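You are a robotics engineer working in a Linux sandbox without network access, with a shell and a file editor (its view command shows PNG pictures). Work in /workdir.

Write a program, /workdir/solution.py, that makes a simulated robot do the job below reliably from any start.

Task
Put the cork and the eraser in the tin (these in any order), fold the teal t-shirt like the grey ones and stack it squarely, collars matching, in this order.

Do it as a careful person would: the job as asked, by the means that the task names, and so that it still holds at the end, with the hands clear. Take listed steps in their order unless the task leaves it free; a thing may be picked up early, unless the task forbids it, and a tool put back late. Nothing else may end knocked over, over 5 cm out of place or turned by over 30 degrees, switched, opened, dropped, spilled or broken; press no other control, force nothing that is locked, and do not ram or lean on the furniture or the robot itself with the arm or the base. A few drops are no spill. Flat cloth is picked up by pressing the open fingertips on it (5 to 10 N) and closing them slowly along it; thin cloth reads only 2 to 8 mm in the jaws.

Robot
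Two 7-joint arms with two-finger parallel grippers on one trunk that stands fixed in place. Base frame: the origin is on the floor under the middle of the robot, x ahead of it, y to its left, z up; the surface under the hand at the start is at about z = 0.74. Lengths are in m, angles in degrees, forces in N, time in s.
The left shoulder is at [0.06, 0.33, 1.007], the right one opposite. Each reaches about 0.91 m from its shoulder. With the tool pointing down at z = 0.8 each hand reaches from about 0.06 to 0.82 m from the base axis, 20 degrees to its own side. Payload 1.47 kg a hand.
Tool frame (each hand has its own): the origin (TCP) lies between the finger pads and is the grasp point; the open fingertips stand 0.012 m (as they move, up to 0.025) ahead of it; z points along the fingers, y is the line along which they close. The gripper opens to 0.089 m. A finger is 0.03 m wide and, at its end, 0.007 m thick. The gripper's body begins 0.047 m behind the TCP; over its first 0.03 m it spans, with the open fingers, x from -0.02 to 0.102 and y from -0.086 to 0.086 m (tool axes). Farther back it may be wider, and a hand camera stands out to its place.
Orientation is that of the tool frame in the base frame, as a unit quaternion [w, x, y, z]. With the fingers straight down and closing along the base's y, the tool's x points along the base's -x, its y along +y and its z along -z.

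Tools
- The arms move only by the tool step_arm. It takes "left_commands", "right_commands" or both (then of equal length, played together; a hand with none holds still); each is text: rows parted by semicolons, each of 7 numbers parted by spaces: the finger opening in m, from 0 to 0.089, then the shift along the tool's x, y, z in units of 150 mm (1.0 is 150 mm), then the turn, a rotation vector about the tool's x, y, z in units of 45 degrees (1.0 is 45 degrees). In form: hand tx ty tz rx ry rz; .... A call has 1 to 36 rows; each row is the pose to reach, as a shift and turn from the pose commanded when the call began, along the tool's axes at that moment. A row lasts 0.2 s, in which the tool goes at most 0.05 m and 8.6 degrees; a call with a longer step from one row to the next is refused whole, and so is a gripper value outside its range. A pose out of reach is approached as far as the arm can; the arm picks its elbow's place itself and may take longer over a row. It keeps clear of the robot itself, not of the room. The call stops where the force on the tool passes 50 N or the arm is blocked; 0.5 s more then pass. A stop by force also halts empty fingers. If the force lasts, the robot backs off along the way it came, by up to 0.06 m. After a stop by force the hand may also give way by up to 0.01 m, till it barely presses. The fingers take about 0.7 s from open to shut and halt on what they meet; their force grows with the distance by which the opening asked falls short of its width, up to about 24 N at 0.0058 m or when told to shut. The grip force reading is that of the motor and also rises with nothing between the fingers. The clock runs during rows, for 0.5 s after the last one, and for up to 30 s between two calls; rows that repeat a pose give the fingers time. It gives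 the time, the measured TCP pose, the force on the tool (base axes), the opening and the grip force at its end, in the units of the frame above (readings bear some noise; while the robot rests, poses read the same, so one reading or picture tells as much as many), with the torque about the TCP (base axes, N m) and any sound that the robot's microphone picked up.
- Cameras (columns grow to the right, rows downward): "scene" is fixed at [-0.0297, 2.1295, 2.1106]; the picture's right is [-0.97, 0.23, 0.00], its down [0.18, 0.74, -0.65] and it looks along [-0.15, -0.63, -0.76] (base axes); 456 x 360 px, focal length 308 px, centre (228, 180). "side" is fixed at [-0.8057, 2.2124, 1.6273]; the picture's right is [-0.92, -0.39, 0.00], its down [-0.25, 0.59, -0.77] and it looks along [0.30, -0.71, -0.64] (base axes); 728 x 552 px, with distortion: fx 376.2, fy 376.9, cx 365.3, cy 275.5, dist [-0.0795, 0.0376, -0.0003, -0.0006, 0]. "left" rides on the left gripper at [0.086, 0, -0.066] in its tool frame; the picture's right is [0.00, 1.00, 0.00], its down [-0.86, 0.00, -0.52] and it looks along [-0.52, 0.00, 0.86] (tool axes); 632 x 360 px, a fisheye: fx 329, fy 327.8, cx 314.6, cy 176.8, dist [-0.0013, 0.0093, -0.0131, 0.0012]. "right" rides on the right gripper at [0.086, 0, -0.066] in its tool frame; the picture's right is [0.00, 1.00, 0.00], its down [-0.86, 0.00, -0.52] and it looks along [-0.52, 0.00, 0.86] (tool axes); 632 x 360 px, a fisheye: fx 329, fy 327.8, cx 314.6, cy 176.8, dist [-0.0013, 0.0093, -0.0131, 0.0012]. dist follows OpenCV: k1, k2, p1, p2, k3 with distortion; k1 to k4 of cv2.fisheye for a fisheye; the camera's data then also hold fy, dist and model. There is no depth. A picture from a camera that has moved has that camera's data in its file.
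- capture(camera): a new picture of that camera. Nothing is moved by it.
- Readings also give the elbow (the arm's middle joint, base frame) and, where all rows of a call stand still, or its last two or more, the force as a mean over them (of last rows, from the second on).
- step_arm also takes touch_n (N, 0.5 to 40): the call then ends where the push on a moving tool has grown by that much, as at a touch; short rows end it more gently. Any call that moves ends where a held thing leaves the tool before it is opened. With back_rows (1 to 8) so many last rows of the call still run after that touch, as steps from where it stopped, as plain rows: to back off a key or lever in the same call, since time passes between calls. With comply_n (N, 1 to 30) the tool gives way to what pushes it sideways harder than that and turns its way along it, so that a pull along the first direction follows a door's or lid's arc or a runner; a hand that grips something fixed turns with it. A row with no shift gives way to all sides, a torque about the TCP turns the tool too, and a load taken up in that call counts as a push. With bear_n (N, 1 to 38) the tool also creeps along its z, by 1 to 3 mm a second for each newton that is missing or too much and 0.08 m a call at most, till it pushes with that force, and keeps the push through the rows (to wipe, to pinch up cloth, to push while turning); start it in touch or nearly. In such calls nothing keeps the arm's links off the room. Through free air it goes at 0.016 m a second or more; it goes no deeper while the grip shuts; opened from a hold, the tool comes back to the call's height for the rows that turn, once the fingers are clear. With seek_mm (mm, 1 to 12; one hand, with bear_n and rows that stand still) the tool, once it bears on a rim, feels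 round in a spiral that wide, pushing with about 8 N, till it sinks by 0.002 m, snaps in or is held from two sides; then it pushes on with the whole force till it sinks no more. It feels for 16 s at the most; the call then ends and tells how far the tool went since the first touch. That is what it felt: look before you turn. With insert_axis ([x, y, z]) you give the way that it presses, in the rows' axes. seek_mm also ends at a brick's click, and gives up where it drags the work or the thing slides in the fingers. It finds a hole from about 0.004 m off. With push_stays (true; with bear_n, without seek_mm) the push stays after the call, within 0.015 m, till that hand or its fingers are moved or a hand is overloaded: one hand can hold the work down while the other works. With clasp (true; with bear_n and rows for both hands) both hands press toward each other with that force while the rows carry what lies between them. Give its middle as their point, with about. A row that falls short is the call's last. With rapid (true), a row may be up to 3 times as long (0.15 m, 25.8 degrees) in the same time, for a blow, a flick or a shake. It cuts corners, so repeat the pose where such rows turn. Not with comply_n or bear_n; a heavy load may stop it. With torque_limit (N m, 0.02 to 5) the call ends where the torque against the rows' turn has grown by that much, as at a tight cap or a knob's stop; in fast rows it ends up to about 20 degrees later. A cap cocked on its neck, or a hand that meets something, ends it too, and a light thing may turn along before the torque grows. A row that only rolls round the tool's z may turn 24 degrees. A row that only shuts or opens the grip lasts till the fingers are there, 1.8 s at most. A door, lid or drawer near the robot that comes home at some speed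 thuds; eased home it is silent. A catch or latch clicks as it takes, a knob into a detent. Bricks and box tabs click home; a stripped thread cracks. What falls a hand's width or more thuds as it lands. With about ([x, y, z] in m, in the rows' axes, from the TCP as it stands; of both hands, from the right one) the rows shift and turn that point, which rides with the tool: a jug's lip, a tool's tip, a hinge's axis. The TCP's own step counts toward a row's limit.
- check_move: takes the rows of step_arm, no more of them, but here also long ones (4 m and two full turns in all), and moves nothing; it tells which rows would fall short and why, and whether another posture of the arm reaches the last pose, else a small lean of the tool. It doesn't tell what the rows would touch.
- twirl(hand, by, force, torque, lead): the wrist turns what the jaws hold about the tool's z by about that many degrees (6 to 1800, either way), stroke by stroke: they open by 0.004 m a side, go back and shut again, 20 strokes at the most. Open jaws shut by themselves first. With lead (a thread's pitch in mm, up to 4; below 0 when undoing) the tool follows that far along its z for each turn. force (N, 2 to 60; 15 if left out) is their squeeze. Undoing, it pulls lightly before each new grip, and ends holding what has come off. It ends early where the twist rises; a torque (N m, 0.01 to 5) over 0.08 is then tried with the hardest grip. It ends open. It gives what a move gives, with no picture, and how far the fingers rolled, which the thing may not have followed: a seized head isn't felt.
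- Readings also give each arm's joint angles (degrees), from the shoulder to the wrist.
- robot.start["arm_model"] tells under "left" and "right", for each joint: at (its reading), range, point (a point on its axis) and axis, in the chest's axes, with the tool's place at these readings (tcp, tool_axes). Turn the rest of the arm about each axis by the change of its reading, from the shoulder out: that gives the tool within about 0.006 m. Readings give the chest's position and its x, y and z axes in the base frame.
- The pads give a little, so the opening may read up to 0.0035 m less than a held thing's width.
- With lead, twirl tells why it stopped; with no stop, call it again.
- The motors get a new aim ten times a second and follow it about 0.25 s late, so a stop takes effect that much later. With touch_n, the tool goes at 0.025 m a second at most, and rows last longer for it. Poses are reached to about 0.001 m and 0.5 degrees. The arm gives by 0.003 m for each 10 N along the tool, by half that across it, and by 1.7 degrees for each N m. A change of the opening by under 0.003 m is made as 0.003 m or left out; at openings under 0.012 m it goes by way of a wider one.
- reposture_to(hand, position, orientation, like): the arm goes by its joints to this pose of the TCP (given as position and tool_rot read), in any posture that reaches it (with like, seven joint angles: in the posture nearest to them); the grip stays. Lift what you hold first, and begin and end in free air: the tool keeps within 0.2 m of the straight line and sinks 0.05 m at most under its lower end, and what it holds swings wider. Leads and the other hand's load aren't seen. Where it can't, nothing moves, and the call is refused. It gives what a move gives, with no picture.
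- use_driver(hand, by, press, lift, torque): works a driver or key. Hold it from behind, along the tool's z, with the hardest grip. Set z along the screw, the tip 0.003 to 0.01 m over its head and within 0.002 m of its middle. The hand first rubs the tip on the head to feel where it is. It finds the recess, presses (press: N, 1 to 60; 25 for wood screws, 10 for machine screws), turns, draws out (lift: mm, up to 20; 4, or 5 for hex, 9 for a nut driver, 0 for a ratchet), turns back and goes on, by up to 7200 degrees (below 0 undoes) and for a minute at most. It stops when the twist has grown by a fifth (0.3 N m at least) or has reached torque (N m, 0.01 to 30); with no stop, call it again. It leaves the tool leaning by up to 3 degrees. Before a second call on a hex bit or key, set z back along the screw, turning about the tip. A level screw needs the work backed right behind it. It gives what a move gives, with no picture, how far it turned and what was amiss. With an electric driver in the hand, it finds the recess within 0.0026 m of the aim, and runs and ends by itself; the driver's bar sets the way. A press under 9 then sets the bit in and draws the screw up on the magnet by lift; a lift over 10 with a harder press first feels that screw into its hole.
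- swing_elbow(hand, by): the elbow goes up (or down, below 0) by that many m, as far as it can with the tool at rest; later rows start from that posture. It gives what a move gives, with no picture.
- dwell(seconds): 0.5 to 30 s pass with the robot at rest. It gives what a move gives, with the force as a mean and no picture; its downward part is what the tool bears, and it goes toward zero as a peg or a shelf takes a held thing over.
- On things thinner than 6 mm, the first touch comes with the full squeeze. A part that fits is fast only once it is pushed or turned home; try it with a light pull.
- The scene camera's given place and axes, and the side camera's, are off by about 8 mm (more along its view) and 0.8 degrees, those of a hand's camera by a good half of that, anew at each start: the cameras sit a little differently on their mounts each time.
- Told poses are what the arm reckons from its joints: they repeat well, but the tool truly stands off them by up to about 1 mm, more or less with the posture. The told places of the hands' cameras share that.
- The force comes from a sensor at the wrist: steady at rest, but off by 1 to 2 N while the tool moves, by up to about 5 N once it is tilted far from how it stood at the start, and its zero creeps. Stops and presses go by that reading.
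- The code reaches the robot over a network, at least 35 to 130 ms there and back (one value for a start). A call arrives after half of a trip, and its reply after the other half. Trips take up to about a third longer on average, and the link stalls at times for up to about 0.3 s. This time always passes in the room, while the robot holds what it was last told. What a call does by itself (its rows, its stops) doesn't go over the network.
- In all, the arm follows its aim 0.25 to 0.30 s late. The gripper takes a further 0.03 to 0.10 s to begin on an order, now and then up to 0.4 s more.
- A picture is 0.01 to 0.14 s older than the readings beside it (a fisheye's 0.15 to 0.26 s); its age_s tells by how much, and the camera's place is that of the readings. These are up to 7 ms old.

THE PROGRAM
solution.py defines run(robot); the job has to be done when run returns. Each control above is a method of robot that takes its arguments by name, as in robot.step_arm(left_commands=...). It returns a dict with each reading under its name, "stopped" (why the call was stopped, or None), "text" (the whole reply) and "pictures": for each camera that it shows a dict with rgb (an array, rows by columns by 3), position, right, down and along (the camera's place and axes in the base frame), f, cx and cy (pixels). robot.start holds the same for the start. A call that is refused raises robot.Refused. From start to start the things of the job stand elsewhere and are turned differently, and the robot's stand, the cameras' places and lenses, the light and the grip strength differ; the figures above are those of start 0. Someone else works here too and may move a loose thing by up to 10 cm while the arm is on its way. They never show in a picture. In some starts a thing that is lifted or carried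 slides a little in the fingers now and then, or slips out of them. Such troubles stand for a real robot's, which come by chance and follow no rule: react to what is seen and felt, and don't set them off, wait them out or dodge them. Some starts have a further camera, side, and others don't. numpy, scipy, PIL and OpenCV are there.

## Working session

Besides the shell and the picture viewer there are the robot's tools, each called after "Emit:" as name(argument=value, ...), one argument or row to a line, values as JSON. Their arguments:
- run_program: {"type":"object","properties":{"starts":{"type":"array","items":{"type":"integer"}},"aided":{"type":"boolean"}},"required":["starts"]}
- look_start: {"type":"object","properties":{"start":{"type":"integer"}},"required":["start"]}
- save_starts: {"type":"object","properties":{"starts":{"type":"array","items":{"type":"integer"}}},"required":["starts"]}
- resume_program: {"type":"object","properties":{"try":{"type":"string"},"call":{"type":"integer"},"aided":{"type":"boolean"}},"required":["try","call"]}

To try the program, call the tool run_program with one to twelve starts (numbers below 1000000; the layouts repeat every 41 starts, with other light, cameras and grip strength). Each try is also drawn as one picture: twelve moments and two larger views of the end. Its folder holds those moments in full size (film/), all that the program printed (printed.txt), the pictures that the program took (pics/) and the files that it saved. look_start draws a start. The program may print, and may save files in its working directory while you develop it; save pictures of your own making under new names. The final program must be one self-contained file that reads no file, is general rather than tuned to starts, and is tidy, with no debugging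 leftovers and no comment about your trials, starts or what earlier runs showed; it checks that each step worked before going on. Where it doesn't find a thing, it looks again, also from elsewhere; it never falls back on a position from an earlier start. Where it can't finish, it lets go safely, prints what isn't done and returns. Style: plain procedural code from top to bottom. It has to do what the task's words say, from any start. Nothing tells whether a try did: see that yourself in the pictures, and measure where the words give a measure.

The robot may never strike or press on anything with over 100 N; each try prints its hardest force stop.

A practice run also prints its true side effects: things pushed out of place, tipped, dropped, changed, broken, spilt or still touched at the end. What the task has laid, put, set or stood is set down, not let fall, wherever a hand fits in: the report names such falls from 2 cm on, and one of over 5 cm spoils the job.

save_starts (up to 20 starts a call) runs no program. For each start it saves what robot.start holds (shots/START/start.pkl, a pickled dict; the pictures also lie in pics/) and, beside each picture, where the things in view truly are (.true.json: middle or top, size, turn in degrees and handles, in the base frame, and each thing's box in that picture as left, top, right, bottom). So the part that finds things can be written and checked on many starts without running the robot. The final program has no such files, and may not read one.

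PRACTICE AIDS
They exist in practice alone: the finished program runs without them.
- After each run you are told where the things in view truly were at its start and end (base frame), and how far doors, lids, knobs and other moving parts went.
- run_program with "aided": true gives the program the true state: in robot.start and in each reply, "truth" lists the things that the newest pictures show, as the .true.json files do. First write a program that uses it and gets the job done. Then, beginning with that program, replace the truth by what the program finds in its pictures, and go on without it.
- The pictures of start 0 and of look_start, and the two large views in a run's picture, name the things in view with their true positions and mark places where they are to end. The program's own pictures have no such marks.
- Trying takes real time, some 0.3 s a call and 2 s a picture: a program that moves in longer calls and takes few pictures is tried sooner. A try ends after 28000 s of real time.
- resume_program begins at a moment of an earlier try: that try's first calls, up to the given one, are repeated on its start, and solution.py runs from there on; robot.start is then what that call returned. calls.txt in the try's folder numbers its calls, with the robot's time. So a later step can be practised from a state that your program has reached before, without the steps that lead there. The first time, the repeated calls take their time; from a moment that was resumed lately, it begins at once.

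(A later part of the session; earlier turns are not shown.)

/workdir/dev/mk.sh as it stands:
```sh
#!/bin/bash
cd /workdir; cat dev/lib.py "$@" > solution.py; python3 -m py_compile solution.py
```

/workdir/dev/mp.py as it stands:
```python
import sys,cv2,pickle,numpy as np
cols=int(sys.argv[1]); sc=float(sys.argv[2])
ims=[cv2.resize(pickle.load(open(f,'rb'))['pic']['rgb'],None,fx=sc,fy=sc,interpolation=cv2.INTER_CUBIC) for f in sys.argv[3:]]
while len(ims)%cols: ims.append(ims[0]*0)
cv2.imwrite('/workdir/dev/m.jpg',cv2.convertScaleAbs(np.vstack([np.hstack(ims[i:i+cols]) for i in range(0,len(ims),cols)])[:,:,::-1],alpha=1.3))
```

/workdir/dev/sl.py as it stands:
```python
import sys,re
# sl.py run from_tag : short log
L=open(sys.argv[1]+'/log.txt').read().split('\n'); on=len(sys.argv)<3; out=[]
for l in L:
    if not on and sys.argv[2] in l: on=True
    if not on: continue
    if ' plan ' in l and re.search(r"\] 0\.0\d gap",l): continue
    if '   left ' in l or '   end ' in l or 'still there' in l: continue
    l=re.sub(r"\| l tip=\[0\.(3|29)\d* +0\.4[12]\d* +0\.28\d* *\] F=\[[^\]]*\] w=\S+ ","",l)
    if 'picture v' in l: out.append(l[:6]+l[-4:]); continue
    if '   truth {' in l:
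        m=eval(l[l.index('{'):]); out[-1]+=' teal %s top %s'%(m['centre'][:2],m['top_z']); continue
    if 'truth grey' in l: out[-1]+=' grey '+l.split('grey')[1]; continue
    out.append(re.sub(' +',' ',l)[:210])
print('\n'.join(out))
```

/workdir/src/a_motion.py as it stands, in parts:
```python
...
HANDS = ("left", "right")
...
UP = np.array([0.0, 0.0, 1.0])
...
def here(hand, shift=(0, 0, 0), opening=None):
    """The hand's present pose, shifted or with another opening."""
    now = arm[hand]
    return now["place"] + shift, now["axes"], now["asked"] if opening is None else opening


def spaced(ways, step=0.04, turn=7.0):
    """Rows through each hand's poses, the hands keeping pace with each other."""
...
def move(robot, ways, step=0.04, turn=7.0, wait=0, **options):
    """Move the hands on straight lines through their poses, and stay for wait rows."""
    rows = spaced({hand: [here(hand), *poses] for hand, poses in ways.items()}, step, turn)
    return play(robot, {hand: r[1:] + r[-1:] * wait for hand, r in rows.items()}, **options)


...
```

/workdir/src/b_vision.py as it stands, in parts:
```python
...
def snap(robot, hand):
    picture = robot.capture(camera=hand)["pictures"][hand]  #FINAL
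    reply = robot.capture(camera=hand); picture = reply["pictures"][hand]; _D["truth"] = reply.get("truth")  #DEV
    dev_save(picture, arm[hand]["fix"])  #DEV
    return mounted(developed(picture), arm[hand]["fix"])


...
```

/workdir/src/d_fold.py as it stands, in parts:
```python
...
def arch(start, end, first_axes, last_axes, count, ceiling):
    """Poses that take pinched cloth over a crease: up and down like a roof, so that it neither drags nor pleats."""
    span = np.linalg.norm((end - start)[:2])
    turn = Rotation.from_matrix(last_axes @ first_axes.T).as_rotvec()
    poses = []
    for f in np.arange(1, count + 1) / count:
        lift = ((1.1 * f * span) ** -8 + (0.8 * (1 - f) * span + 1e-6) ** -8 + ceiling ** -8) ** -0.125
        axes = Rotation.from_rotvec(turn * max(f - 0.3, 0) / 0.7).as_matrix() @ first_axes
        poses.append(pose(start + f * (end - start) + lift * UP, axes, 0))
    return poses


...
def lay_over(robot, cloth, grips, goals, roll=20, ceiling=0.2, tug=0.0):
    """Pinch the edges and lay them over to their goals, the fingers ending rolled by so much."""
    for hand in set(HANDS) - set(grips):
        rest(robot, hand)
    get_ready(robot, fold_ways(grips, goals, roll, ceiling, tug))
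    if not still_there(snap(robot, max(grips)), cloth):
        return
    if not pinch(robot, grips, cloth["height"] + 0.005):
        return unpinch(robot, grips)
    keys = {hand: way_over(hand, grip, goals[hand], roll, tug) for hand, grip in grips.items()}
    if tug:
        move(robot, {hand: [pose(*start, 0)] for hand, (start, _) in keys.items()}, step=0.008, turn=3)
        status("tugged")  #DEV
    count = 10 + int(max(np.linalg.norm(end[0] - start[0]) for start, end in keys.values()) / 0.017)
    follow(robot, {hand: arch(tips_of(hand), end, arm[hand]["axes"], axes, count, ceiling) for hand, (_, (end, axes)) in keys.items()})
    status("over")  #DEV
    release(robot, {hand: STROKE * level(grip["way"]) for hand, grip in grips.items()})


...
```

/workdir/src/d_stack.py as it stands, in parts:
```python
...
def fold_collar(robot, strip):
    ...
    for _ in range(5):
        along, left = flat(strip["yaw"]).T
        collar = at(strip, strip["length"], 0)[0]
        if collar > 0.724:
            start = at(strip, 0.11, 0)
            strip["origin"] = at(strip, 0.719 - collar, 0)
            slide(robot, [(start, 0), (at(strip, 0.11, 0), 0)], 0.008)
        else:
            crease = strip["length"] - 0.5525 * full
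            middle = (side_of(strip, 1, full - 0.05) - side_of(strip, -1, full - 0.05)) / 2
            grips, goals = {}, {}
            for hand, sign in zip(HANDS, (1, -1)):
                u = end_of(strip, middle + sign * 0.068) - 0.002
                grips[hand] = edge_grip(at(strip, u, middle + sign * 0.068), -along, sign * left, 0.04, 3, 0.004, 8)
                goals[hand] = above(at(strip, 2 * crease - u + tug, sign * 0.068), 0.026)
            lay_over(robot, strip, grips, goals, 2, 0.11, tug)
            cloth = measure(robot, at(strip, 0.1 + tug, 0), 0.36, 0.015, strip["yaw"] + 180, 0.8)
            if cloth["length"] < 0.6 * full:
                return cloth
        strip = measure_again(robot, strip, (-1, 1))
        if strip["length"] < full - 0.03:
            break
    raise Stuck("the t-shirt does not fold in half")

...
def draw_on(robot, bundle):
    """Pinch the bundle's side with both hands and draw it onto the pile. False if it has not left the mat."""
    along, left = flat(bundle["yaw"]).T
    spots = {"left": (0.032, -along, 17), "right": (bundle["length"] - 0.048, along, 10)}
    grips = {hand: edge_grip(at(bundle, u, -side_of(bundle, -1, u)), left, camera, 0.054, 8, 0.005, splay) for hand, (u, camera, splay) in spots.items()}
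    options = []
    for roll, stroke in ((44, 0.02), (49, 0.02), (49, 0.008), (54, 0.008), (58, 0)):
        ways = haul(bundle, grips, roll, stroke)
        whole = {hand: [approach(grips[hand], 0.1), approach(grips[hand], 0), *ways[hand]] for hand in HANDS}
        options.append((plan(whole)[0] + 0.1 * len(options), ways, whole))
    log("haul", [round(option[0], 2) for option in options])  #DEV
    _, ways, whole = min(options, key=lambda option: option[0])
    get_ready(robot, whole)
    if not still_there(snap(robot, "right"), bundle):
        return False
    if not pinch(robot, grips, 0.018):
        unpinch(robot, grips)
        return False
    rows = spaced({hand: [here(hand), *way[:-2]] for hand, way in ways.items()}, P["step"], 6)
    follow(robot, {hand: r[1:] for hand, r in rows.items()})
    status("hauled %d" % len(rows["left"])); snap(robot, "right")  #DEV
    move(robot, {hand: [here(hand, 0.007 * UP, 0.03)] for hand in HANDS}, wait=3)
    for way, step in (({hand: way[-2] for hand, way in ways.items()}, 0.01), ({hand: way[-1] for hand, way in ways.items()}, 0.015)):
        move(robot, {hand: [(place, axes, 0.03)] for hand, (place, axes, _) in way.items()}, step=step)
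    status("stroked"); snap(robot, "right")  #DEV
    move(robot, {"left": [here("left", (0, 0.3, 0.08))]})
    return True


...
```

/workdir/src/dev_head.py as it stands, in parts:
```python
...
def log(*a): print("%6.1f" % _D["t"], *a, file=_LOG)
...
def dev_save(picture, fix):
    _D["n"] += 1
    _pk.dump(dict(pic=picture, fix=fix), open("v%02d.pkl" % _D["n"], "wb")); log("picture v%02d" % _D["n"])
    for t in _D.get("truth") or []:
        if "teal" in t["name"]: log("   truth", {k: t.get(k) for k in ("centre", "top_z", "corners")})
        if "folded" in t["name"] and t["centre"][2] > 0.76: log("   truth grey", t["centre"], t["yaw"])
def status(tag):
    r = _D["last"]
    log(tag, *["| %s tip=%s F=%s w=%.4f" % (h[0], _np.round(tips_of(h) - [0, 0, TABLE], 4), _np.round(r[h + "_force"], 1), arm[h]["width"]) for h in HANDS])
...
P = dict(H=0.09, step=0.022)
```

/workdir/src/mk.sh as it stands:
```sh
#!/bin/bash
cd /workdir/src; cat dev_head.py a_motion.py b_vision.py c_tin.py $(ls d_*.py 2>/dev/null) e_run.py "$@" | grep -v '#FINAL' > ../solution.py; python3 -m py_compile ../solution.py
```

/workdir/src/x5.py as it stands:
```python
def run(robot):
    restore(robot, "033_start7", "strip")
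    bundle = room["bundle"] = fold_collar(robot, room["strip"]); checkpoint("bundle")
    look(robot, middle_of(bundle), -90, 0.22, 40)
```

```bash
cd /workdir; R=$(ls -d runs/* | tail -1); python3 dev/sl.py $R; grep -A2 stacked $R/log.txt;  grep -A2 stacked runs/038*/log.txt; grep -A2 stacked runs/037_start11/log.txt; python3 dev/mp.py 2 1 $R/v0[2-9].pkl
```

```text
 248.1 haul [0.0, 0.1, 0.2, 0.3, 0.4]
 253.6 v01 teal [0.487, -0.024] top 0.775 grey  [0.364, -0.332, 0.771] -108.0
 257.9 pressed | l tip=[ 0.3854 -0.0349 0.0086] F=[-1.8 0.4 6.6] w=0.0541 | r tip=[ 0.4886 -0.1311 0.0066] F=[-1.4 -2. 6.4] w=0.0549
 260.5 pinched | l tip=[ 0.4054 -0.0182 0.0101] F=[-0.8 -2.3 6.1] w=0.0075 | r tip=[ 0.5078 -0.1107 0.0094] F=[-0.3 -1.2 5.2] w=0.0091
 265.9 hauled 25 | l tip=[ 0.2762 -0.3536 0.0592] F=[2.7 0.5 3.4] w=0.0068 | r tip=[ 0.4105 -0.401 0.0584] F=[-1.1 0.5 1.4] w=0.0081
 265.9 v02 teal [0.357, -0.322] top 0.826 grey  [0.364, -0.332, 0.771] -108.0
 270.2 stroked | l tip=[ 0.2639 -0.3448 0.1275] F=[1.5 0. 0.3] w=0.0299 | r tip=[ 0.418 -0.4065 0.1315] F=[ 0. -0.2 0.1] w=0.0299
 270.2 v03 teal [0.353, -0.332] top 0.817 grey  [0.364, -0.332, 0.771] -108.0
 280.6 v04 teal [0.353, -0.332] top 0.817 grey  [0.364, -0.332, 0.771] -108.0
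 280.6 stacked [ 0.2579 -0.3041] yaw -17.5 len 0.2238 half 0.0996
 280.6 OFF [ 0.0011 -0.0043] -0.6407442875135168
 283.7 v05 teal [0.353, -0.332] top 0.817 grey  [0.364, -0.332, 0.771] -108.0

 280.6 stacked [ 0.2579 -0.3041] yaw -17.5 len 0.2238 half 0.0996
 280.6    left  [ 95.  99. 100. 100. 100.] right [101.  97. 100. 101. 101.]
 280.6    end   [218. 221. 220. 213. 210. 209. 213. 212. 202.]
 289.6 stacked [ 0.2533 -0.2954] yaw -17.0 len 0.2311 half 0.1037
 289.6    left  [ 95. 105. 105. 104. 102.] right [105. 102. 104. 105. 104.]
 289.6    end   [225. 232. 222. 216. 214. 214. 220. 212. 205.]
 287.8 stacked [ 0.2554 -0.3012] yaw -15.5 len 0.2264 half 0.0967
 287.8    left  [94. 98. 97. 97. 98.] right [98. 96. 97. 98. 98.]
 287.8    end   [219. 224. 220. 214. 211. 210. 213. 213. 201.]
```

View /workdir/dev/m.jpg

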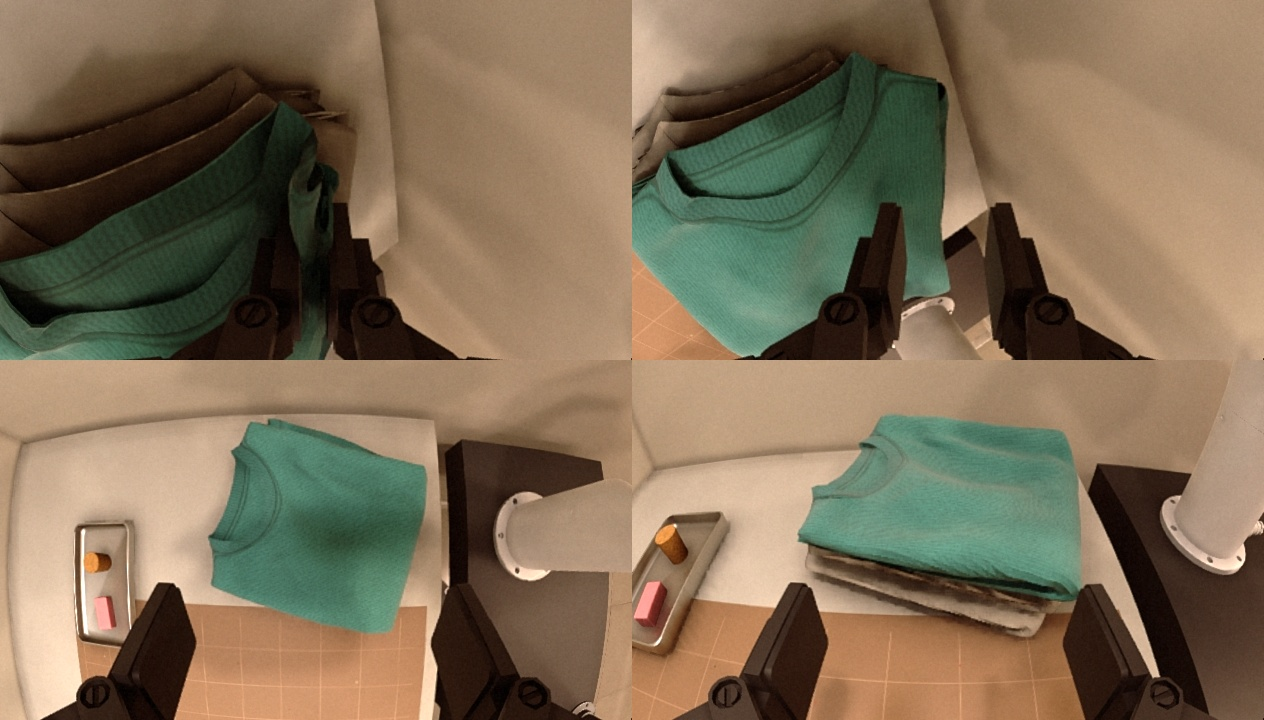

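```bash
cd /workdir/src; python3 - <<'E'
s=open('d_stack.py').read()
s=s.replace('''    rows = spaced({hand: [here(hand), *way[:-2]] for hand, way in ways.items()}, P["step"], 6)
''','''    move(robot, {hand: [here(hand, 0.015 * UP)] for hand in HANDS}, step=0.01)
    rows = spaced({hand: [here(hand), *way[:-2]] for hand, way in ways.items()}, 0.022, 6)
''').replace('P["H"]','0.09')
s=s.replace('lay_over(robot, strip, grips, goals, 2, 0.11, tug)','lay_over(robot, strip, grips, goals, 2, P["ceil"], tug)').replace("0.5525 * full",'P["k"] * full')
open('d_stack.py','w').write(s)
s=open('d_fold.py').read()
s=s.replace('(0.8 * (1 - f) * span + 1e-6)','((P["slope"] if ceiling < 0.19 else 0.8) * (1 - f) * span + 1e-6)')
s=s.replace('''    status("over")  #DEV
''','''    status("over")  #DEV
    if tug: snap(robot, "right")  #DEV
''')
open('d_fold.py','w').write(s)
E
sed -i 's/^P = .*/P = dict(slope=2.0, ceil=0.12, k=0.54)/' dev_head.py
sed -i 's/for k in ("centre", "top_z", "corners")})/for k in ("centre", "top_z", "corners")})/' dev_head.py
./mk.sh x5.py; cat > ../dev/cf.sh <<'E'
#!/bin/bash
cd /workdir; R=$(ls -d runs/* | tail -1); grep -A40 "tugged" $R/log.txt | grep -v "plan\|grey\|picture" | cut -c1-200 | sed 's/  */ /g'; python3 dev/mp.py 3 0.9 $(ls $R/v*.pkl | tail -3)
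E
chmod +x ../dev/cf.sh
```

```text
(no output)
```

Emit:
resume_program(
  try="033_start7",
  call=97,
  aided=true,
)

```text
start 7: the program ran to its end; ended at 234 s after 30 calls; force stops 0; side effects: none; picture: runs/040_start7/film.png
truly, at the start (base frame, m): cork middle [0.388, -0.223, 0.757], turned -51.0 degrees; tin top [0.759, -0.398, 0.744], turned -112.0 degrees; eraser middle [0.423, 0.314, 0.748], turned 24.0 degrees; teal t-shirt middle [0.571, 0.02, 0.742], its own corners (two of the hem, then the upper outer ends) [[0.34, -0.146, 0.742], [0.339, 0.187, 0.742], [0.686, 0.273, 0.743], [0.686, -0.232, 0.743]], the middle of its top edge [0.774, 0.02, 0.742], 100% lying open; palette middle [0.443, 0.383, 0.749], turned -90.0 degrees; thimble cup middle [0.37, 0.381, 0.753], turned -90.0 degrees; folded grey t-shirt middle [0.5, -0.417, 0.771], turned -89.0 degrees; folded grey t-shirt middle [0.51, -0.413, 0.75], turned -91.0 degrees; wooden painting handle middle [0.448, 0.453, 0.768], turned -90.0 degrees; model cradle middle [0.536, 0.41, 0.747], turned -90.0 degrees; thimble cup middle [0.37, 0.443, 0.753], turned -90.0 degrees; coal store middle [0.632, 0.44, 0.774], turned -90.0 degrees
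truly, at the end (base frame, m): tin top [0.76, -0.398, 0.744], turned -113.0 degrees; teal t-shirt middle [0.419, 0.016, 0.754], its own corners (two of the hem, then the upper outer ends) [[0.334, -0.003, 0.755], [0.336, 0.043, 0.755], [0.396, -0.027, 0.768], [0.389, -0.021, 0.768]], the middle of its top edge [0.31, 0.017, 0.742], 27% lying open; thimble cup middle [0.37, 0.443, 0.753], turned -90.0 degrees; thimble cup middle [0.37, 0.381, 0.753], turned -90.0 degrees; folded grey t-shirt middle [0.5, -0.417, 0.771], turned -89.0 degrees; folded grey t-shirt middle [0.51, -0.413, 0.75], turned -91.0 degrees; wooden painting handle middle [0.448, 0.453, 0.768], turned -90.0 degrees; palette middle [0.443, 0.383, 0.749], turned -90.0 degrees; drip tray middle [0.365, 0.579, 0.746], turned -90.0 degrees; purple brush middle [0.424, 0.566, 0.756], turned 1.0 degrees; model cradle middle [0.536, 0.41, 0.747], turned -90.0 degrees; coal store middle [0.632, 0.44, 0.774], turned -90.0 degrees
```

```bash
/workdir/dev/cf.sh
```

```text
 207.1 tugged | l tip=[0.7386 0.0872 0.0084] F=[ 0.3 -0.8 0.1] w=0.0021 | r tip=[ 0.7377 -0.0498 0.0079] F=[-0.7 0.3 1.5] w=0.0044
 214.3 over | l tip=[0.3378 0.0846 0.026 ] F=[ 0.6 -0.8 1.1] w=0.0021 | r tip=[ 0.3381 -0.0491 0.0236] F=[-0.3 0.3 1. ] w=0.0029
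 214.3 truth {'centre': [0.42, 0.015, 0.754], 'top_z': 0.783, 'corners': [[0.331, 0.106, 0.751], [0.33, -0.068, 0.749], [0.519, -0.066, 0.764], [0.509, 0.112, 0.746]]}
 228.3 truth {'centre': [0.419, 0.016, 0.754], 'top_z': 0.779, 'corners': [[0.308, 0.101, 0.763], [0.311, -0.064, 0.752], [0.52, -0.065, 0.763], [0.509, 0.112, 0.745]]}
 228.3 cloth [0.5234 0.0182] yaw 179.5 len 0.2269 half 0.0898
 228.3 left [91. 91. 90. 89. 88.] right [94. 91. 90. 89. 88.]
 228.3 end [220. 222. 226. 214. 210. 227. 227. 222. 211.]
 228.3 == checkpoint bundle
 233.5 truth {'centre': [0.419, 0.016, 0.754], 'top_z': 0.779, 'corners': [[0.308, 0.101, 0.763], [0.311, -0.064, 0.752], [0.52, -0.065, 0.763], [0.509, 0.112, 0.745]]}
```

View /workdir/dev/m.jpg

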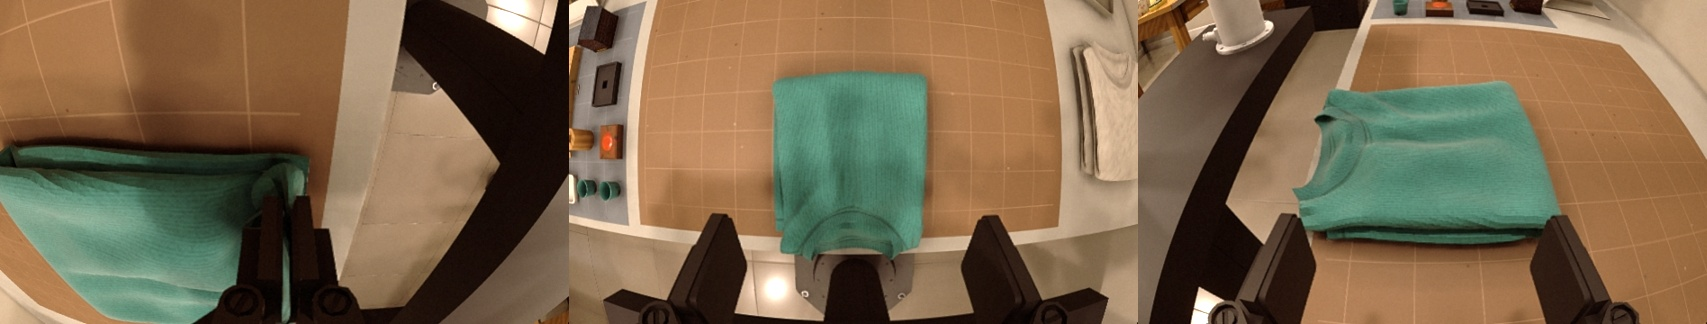

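```bash
cd /workdir; cat mk.sh; wc -l src/*.py; cat src/dev_head.py; cat src/e_run.py
```

```text
  293 src/a_motion.py
  319 src/b_vision.py
  183 src/c_tin.py
  161 src/d_fold.py
  195 src/d_stack.py
   27 src/dev_head.py
   42 src/e_run.py
    5 src/x1.py
   38 src/x2.py
   10 src/x3.py
   14 src/x4.py
    4 src/x5.py
   20 src/x6.py
    5 src/x7.py
   25 src/xc.py
    1 src/xr.py
 1342 total
import pickle as _pk, numpy as _np
_np.set_printoptions(precision=4, suppress=True, linewidth=220, legacy="1.25")
_LOG = open("log.txt", "w", buffering=1); _D = {"t": 0.0, "n": 0}
def log(*a): print("%6.1f" % _D["t"], *a, file=_LOG)
def dev_note(reply):
    _D["t"] = reply["time_s"]; _D["last"] = reply
    for line in reply["text"].split("\n"):
        if any(k in line for k in ("leant", "sound", "heard", "out of reach", "keeps clear", "short by")): log("!!", line[:160])
def dev_save(picture, fix):
    _D["n"] += 1
    _pk.dump(dict(pic=picture, fix=fix), open("v%02d.pkl" % _D["n"], "wb")); log("picture v%02d" % _D["n"])
    for t in _D.get("truth") or []:
        if "teal" in t["name"]: log("   truth", {k: t.get(k) for k in ("centre", "top_z", "corners")})
        if "folded" in t["name"] and t["centre"][2] > 0.76: log("   truth grey", t["centre"], t["yaw"])
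def status(tag):
    r = _D["last"]
    log(tag, *["| %s tip=%s F=%s w=%.4f" % (h[0], _np.round(tips_of(h) - [0, 0, TABLE], 4), _np.round(r[h + "_force"], 1), arm[h]["width"]) for h in HANDS])
def checkpoint(name):
    _pk.dump((arm, {k: v for k, v in room.items() if k != "tin view"}), open("state_%s.pkl" % name, "wb")); log("== checkpoint", name)
def restore(robot, run, name):
    a, r = _pk.load(open("/workdir/runs/%s/state_%s.pkl" % (run, name), "rb")); arm.update(a); room.update(r); note(robot.start)
def describe(tag, c):
    log(tag, c["origin"], "yaw %.1f len %.4f half %.4f" % (c["yaw"], c["length"], c["half"]))
    us = _np.arange(0.02, c["length"] - 0.02, 0.04)
    log("   left ", _np.round([side_of(c, 1, u, 0.01) * 1000 for u in us]), "right", _np.round([side_of(c, -1, u, 0.01) * 1000 for u in us]))
    log("   end  ", _np.round([end_of(c, v, 0.005) * 1000 for v in _np.arange(-0.08, 0.081, 0.02)]))
P = dict(slope=2.0, ceil=0.12, k=0.54)


# ---------------------------------------------------------------- the job

def let_go(robot):
    """Set down what the hands still hold, and take them clear."""
    for hand in HANDS:
        if holds(hand):
            move(robot, {hand: [here(hand, (TABLE + 0.005 - tips_of(hand)[2]) * UP)]}, step=0.005, touch_n=3)
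            move(robot, {hand: [here(hand, opening=arm[hand]["width"] + 0.025)]}, wait=2)
    rise(robot, HANDS, 0.16)
    for hand in HANDS:
        rest(robot, hand)


def begin(robot):
    room.update(chest=np.array(robot.start["chest position"], float))
    for hand in HANDS:
        arm[hand] = {"model": robot.start["arm_model"][hand], "asked": OPEN}
    note(robot.start)


def run(robot):
    begin(robot)
    to_do = ["put the cork in the tin", "put the eraser in the tin", "fold the teal t-shirt", "stack it on the grey ones"]
    try:
        views = survey(robot)
        checkpoint("survey")  #DEV
        stow(robot, "cork", "eraser", views)
        to_do.pop(0)
        stow(robot, "eraser", "cork", views)
        to_do.pop(0)
        checkpoint("tin")  #DEV
        bundle = fold(robot)
        to_do.pop(0)
        room["bundle"] = bundle; checkpoint("bundle")  #DEV
        stack(robot, bundle)
        to_do.pop(0)
    except (Stuck, robot.Refused) as why:
        print(f"Stopped, as {why}. Not done: {'; '.join(to_do)}.")
    if not to_do: look(robot, room["pile"]["middle"], -270, 0.22, 45)  #DEV
    let_go(robot)cat: mk.sh: No such file or directory
```

```bash
cd /workdir; cat src/a_motion.py
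```

```text
"""Put the cork and the eraser in the tin, then fold the teal t-shirt and stack it on the grey ones.

The shirt lies face down. Its sleeves and sides are folded in, its upper half is laid over the
lower one, and the bundle is turned on the mat and drawn onto the pile by both hands.
Lengths are in m, angles in degrees, places in the base frame.
"""

import cv2
import numpy as np
from scipy.ndimage import map_coordinates
from scipy.optimize import least_squares, minimize
from scipy.spatial.transform import Rotation

HANDS = ("left", "right")
OPEN = 0.089
TABLE = 0.7405
STROKE = 0.035
UP = np.array([0.0, 0.0, 1.0])
SIDEWAYS = np.array([0.0, 1.0, 0.0])
CAMERA = np.array([0.086, 0.0, -0.066])
REST = {"left": np.array([0.3, 0.42, 1.05]), "right": np.array([0.36, -0.27, 1.03])}

arm = {}
room = {}


class Stuck(Exception):
    """The job cannot go on."""


# ---------------------------------------------------------------- geometry

def rot(axis, angle):
    return Rotation.from_euler(axis, angle, degrees=True).as_matrix()


def flat(angle):
    """Turn in the table's plane: its columns point along the angle and to the left of it."""
    return rot("z", angle)[:2, :2]


def heading(way):
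    return np.degrees(np.arctan2(way[1], way[0]))


def wrap(angle, period=360):
    return (angle + period / 2) % period - period / 2


def above(xy, height):
    return np.array([xy[0], xy[1], TABLE + height])


def level(way):
    return np.append(way, 0)


def down(yaw, pitch=0.0):
    """Fingers down and closing across yaw; the camera is on the side opposite to yaw, and pitch swings the fingers there."""
    return rot("z", yaw) @ np.diag([-1.0, 1.0, -1.0]) @ rot("y", pitch)


def finger_length(opening):
    return np.interp(opening, [0, 0.02, 0.04, 0.06, OPEN], [0.0245, 0.025, 0.0238, 0.021, 0.012])


def pose(tips, axes, opening):
    """The tool's place, axes and opening that put the middle of the fingertips at tips."""
    return tips - axes[:, 2] * finger_length(opening), axes, opening


def tips_of(hand):
    return arm[hand]["place"] + arm[hand]["axes"][:, 2] * finger_length(arm[hand]["width"])


def here(hand, shift=(0, 0, 0), opening=None):
    """The hand's present pose, shifted or with another opening."""
    now = arm[hand]
    return now["place"] + shift, now["axes"], now["asked"] if opening is None else opening


def spaced(ways, step=0.04, turn=7.0):
    """Rows through each hand's poses, the hands keeping pace with each other."""
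    rows = {hand: [poses[0]] for hand, poses in ways.items()}
    for i in range(1, len(next(iter(ways.values())))):
        legs = {hand: (w[i][0] - w[i - 1][0], Rotation.from_matrix(w[i - 1][1].T @ w[i][1]).as_rotvec()) for hand, w in ways.items()}
        n = int(max(max(np.linalg.norm(d) / step, np.degrees(np.linalg.norm(r)) / turn) for d, r in legs.values())) + 1
        for hand, (d, r) in legs.items():
            place, axes, opening = ways[hand][i - 1]
            change = ways[hand][i][2] - opening
            rows[hand] += [(place + f * d, axes @ Rotation.from_rotvec(f * r).as_matrix(), opening + f * change) for f in np.arange(1, n + 1) / n]
    return rows


# ---------------------------------------------------------------- the arms' postures

def shoulder(hand):
    return room["chest"] + arm[hand]["model"]["point"][0]


def forward(hand, joints):
    """For each posture: the tool's place and axes, and a point and the axis of each joint."""
    model = arm[hand]["model"]
    turn, shift = np.tile(np.eye(3), (len(joints), 1, 1)), np.tile(room["chest"], (len(joints), 1))
    points, axes = [], []
    for i in range(7):
        axis, point = np.array(model["axis"][i]), np.array(model["point"][i])
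        points.append(turn @ point + shift)
        axes.append(turn @ axis)
        turn = turn @ Rotation.from_rotvec(np.radians(joints[:, i, None] - model["at"][i]) * axis).as_matrix()
        shift = points[-1] - turn @ point
    return turn @ model["tcp"] + shift, turn @ np.transpose(model["tool_axes"]), np.stack(points, 1), np.stack(axes, 1)


def solve(hand, joints, goal, steps):
    """The nearest postures that reach the goal, and by how much each misses it."""
    for i in range(steps + 1):
        place, tool, points, axes = forward(hand, joints)
        error = np.hstack([goal[0] - place, Rotation.from_matrix(goal[1] @ tool.transpose(0, 2, 1)).as_rotvec()])
        if i < steps:
            jacobian = np.concatenate([np.cross(axes, place[:, None] - points), axes], 2)
            change = np.degrees(jacobian @ np.linalg.solve(jacobian.transpose(0, 2, 1) @ jacobian + 2e-4 * np.eye(6), error[..., None]))[..., 0]
            joints = joints + change / np.maximum(1, np.abs(change).max(1, keepdims=True) / 25)
    return joints, np.linalg.norm(error[:, :3], axis=1) + 0.1 * np.linalg.norm(error[:, 3:], axis=1)


def balls(hand, joints):
    """Centres and radii of balls that fill the arm."""
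    place, tool, p, a = forward(hand, joints)
    sign = 1 if hand == "left" else -1
    bulge = p[:, 3] + 0.1 * sign * a[:, 3]
    waist = p[:, 4] - 0.18 * a[:, 4] * np.sign((a[:, 4] * (p[:, 4] - p[:, 3])).sum(1, keepdims=True))
    parts = [(p[:, 0], 0.06), ((p[:, 0] + p[:, 2]) / 2, 0.055), (p[:, 2], 0.05), (p[:, 3], 0.05), (bulge, 0.052),
             (0.6 * bulge + 0.4 * waist + 0.025 * sign * a[:, 3], 0.052), (waist, 0.05), ((waist + p[:, 4]) / 2, 0.05),
             (p[:, 4], 0.05), (p[:, 4] + 0.05 * sign * a[:, 5], 0.045), (p[:, 4] - 0.03 * sign * a[:, 5], 0.045),
             (p[:, 6] - 0.1 * tool[:, :, 2], 0.05), (p[:, 6], 0.045), (place + tool @ [0, 0.04, -0.08], 0.035),
             (place + tool @ [0, -0.04, -0.08], 0.035), (place + tool @ CAMERA, 0.02)]
    return np.stack([centre for centre, _ in parts], 1), np.array([radius for _, radius in parts])


def wall_gap(hand, joints):
    """How far the arm keeps from the wall; the hand, whose place is known better than the elbow's, is given a credit."""
    centres, radii = balls(hand, joints)
    return (centres[..., 1] - radii + 0.025 * (np.arange(len(radii)) >= len(radii) - 5)).min(1) - room["wall"]


def arm_gap(first, second):
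    """The least distance between two arms' balls over a motion."""
    apart = np.linalg.norm(first[0][:, :, None] - second[0][:, None], axis=3)
    return (apart - first[1][:, None] - second[1]).min()


def postures(hand, rows):
    """The best postures to begin the rows in, as (fault, merit, joint path); a fault of 0 is none."""
    bearing = heading(rows[0][0] - shoulder(hand)) * (1 if hand == "right" else -1)
    seeds = np.array([[bearing + swing, 25, -swing, 100, 0, 70, wrist] for swing in range(-45, 111, 15) for wrist in (-110, 10, 130)])
    joints, miss = solve(hand, np.vstack([arm[hand]["joints"], seeds]), rows[0], 30)
    joints = wrap(joints[miss < 0.001] - [0, 0, 0, 90, 0, 0, 0]) + [0, 0, 0, 90, 0, 0, 0]
    joints = joints[[i for i in range(len(joints)) if (np.abs(joints[:i] - joints[i]).max(1, initial=0) > 4).all()]]
    if not len(joints):
        return []
    paths, worst = [], 0
    for row in rows:
        joints, miss = solve(hand, joints, row, 3)
        paths.append(joints)
        worst = np.maximum(worst, miss)
    limits, now = np.array(arm[hand]["model"]["range"]), arm[hand]["joints"]
    rated = []
    for path, miss in zip(np.stack(paths, 1), worst):
        on_the_way = wall_gap(hand, np.linspace(now, path[0], 10))
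        leeway = np.minimum(path - limits[:, 0], limits[:, 1] - path).min()
        fault = (40 * max(0.04 - wall_gap(hand, path).min(), 0) + 40 * max(min(0.02, on_the_way[0]) - on_the_way.min(), 0)
                 + max(8 - leeway, 0) / 8 + 400 * max(miss - 0.001, 0))
        merit = forward(hand, path)[2][:, 3, 2].min() - 0.1 * abs(path[0, 4]) / 90 - 0.03 * np.abs(path[0] - now).max() / 90
        rated.append((fault, merit, path))
    return sorted(rated, key=lambda option: option[0] - option[1])[:8]


def plan(ways):
    """The fault of the best postures for the hands' ways, and these postures."""
    rows = spaced(ways, 0.05, 10)
    options = {hand: postures(hand, rows[hand]) if hand in ways else [(0, 0, arm[hand]["joints"][None])] for hand in HANDS}
    bodies = {hand: [balls(hand, path) for _, _, path in options[hand]] for hand in HANDS}
    best = (np.inf, np.inf, None)
    for left, left_body in zip(options["left"], bodies["left"]):
        for right, right_body in zip(options["right"], bodies["right"]):
            fault = left[0] + right[0] + 30 * max(0.035 - arm_gap(left_body, right_body), 0)
            if fault - left[1] - right[1] < best[0]:
                best = (fault - left[1] - right[1], fault, {"left": left[2][0], "right": right[2][0]})
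                room["why"] = "gap %.3f wall %.3f faults %.2f %.2f" % (arm_gap(left_body, right_body), wall_gap("right", right[2]).min(), left[0], right[0])  #DEV
    return best[1:]


# ---------------------------------------------------------------- moving

def note(reply):
    for hand in HANDS:
        if hand + "_position" in reply:
            w, x, y, z = reply[hand + "_tool_rot"]
            arm[hand].update(place=np.array(reply[hand + "_position"], float), axes=Rotation.from_quat([x, y, z, w]).as_matrix(),
                             joints=np.array(reply[hand + "_joint angles"], float), width=reply[hand + "_gripper_width"],
                             force=np.array(reply[hand + "_force"], float))
    dev_note(reply)  #DEV
    return reply


def row_text(hand, rows):
    place, axes = arm[hand]["place"], arm[hand]["axes"]
    numbers = [(np.clip(g, 0, OPEN), *(axes.T @ (p - place) / 0.15), *(Rotation.from_matrix(axes.T @ a).as_rotvec(degrees=True) / 45)) for p, a, g in rows]
    return "; ".join(" ".join(f"{n:.5f}" for n in row) for row in numbers)


def play(robot, rows, **options):
    """Run the rows. False if the robot stopped or fell short."""
    count = len(next(iter(rows.values())))
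    for part in np.array_split(np.arange(count), (count + 35) // 36):
        texts = {hand + "_commands": row_text(hand, [rows[hand][i] for i in part]) for hand in rows}
        reply = note(robot.step_arm(**texts, **options))
        for hand in rows:
            arm[hand]["asked"] = rows[hand][part[-1]][2]
        short = max(np.linalg.norm(arm[hand]["place"] - rows[hand][part[-1]][0]) for hand in rows)
        if reply["stopped"] or (short > 0.009 and "bear_n" not in options):
            log("play ended: short %.4f" % short, (reply["stopped"] or "")[:150])  #DEV
            return False
    return True


def move(robot, ways, step=0.04, turn=7.0, wait=0, **options):
    """Move the hands on straight lines through their poses, and stay for wait rows."""
    rows = spaced({hand: [here(hand), *poses] for hand, poses in ways.items()}, step, turn)
    return play(robot, {hand: r[1:] + r[-1:] * wait for hand, r in rows.items()}, **options)


def rise(robot, hands, height=0.12):
    low = [hand for hand in hands if tips_of(hand)[2] < TABLE + height - 0.02]
    if low:
        move(robot, {hand: [here(hand, (TABLE + height - tips_of(hand)[2]) * UP)] for hand in low})


def reposture(robot, hand, goal, joints):
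    x, y, z, w = Rotation.from_matrix(goal[1]).as_quat()
    try:
        reply = robot.reposture_to(hand=hand, position=goal[0].tolist(), orientation=[float(w), float(x), float(y), float(z)], like=joints.tolist())
    except robot.Refused as why:
        log("refused", hand, why)  #DEV
        return False
    note(reply)
    return np.linalg.norm(arm[hand]["place"] - goal[0]) < 0.01


def rest(robot, hand):
    """Take a hand out of the way."""
    if np.linalg.norm(arm[hand]["place"] - REST[hand]) > 0.02:
        rise(robot, [hand])
        goal = (REST[hand], down(90 if hand == "left" else -90), arm[hand]["asked"])
        joints = plan({hand: [goal]})[1]
        if joints is not None:
            reposture(robot, hand, goal, joints[hand])


def get_ready(robot, ways):
    """Bring the hands to the first pose of their ways, in postures that suit the whole ways."""
    rise(robot, ways)
    for attempt in range(2):
        fault, joints = plan(ways)
        log("plan", list(ways), "%.2f" % fault, room.get("why"))  #DEV
        if joints is None:
            break
        def room_to_move(first):
            second = HANDS[first == "left"]
            swing = {hand: balls(hand, np.linspace(arm[hand]["joints"], joints[hand], 10)) for hand in HANDS}
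            return min(arm_gap(swing[first], (swing[second][0][:1], swing[second][1])), arm_gap(swing[second], (swing[first][0][-1:], swing[first][1])))
        order = sorted(ways, key=room_to_move, reverse=True)
        if attempt or room_to_move(order[0]) > 0.01:
            if all(reposture(robot, hand, ways[hand][0], joints[hand]) for hand in order):
                return
        for hand in HANDS:
            if len(ways) == 2 or hand not in ways:
                rest(robot, hand)
    raise Stuck("the arms do not reach the place")


def leaning(hand, tips, axes, about):
    """The axes, tipped about the given level axis just so far that the arm reaches the tips."""
    about = about * np.sign(about @ np.cross(tips - shoulder(hand), UP))
    for angle in range(46):
        tipped = Rotation.from_rotvec(about * angle, degrees=True).as_matrix() @ axes
        back = shoulder(hand) - tips + 0.272 * tipped[:, 2]
        along = back @ tipped[:, 2]
        if np.hypot(np.linalg.norm(back - along * tipped[:, 2]) - 0.076, along) < 0.625:
            break
    return tipped, angle
```

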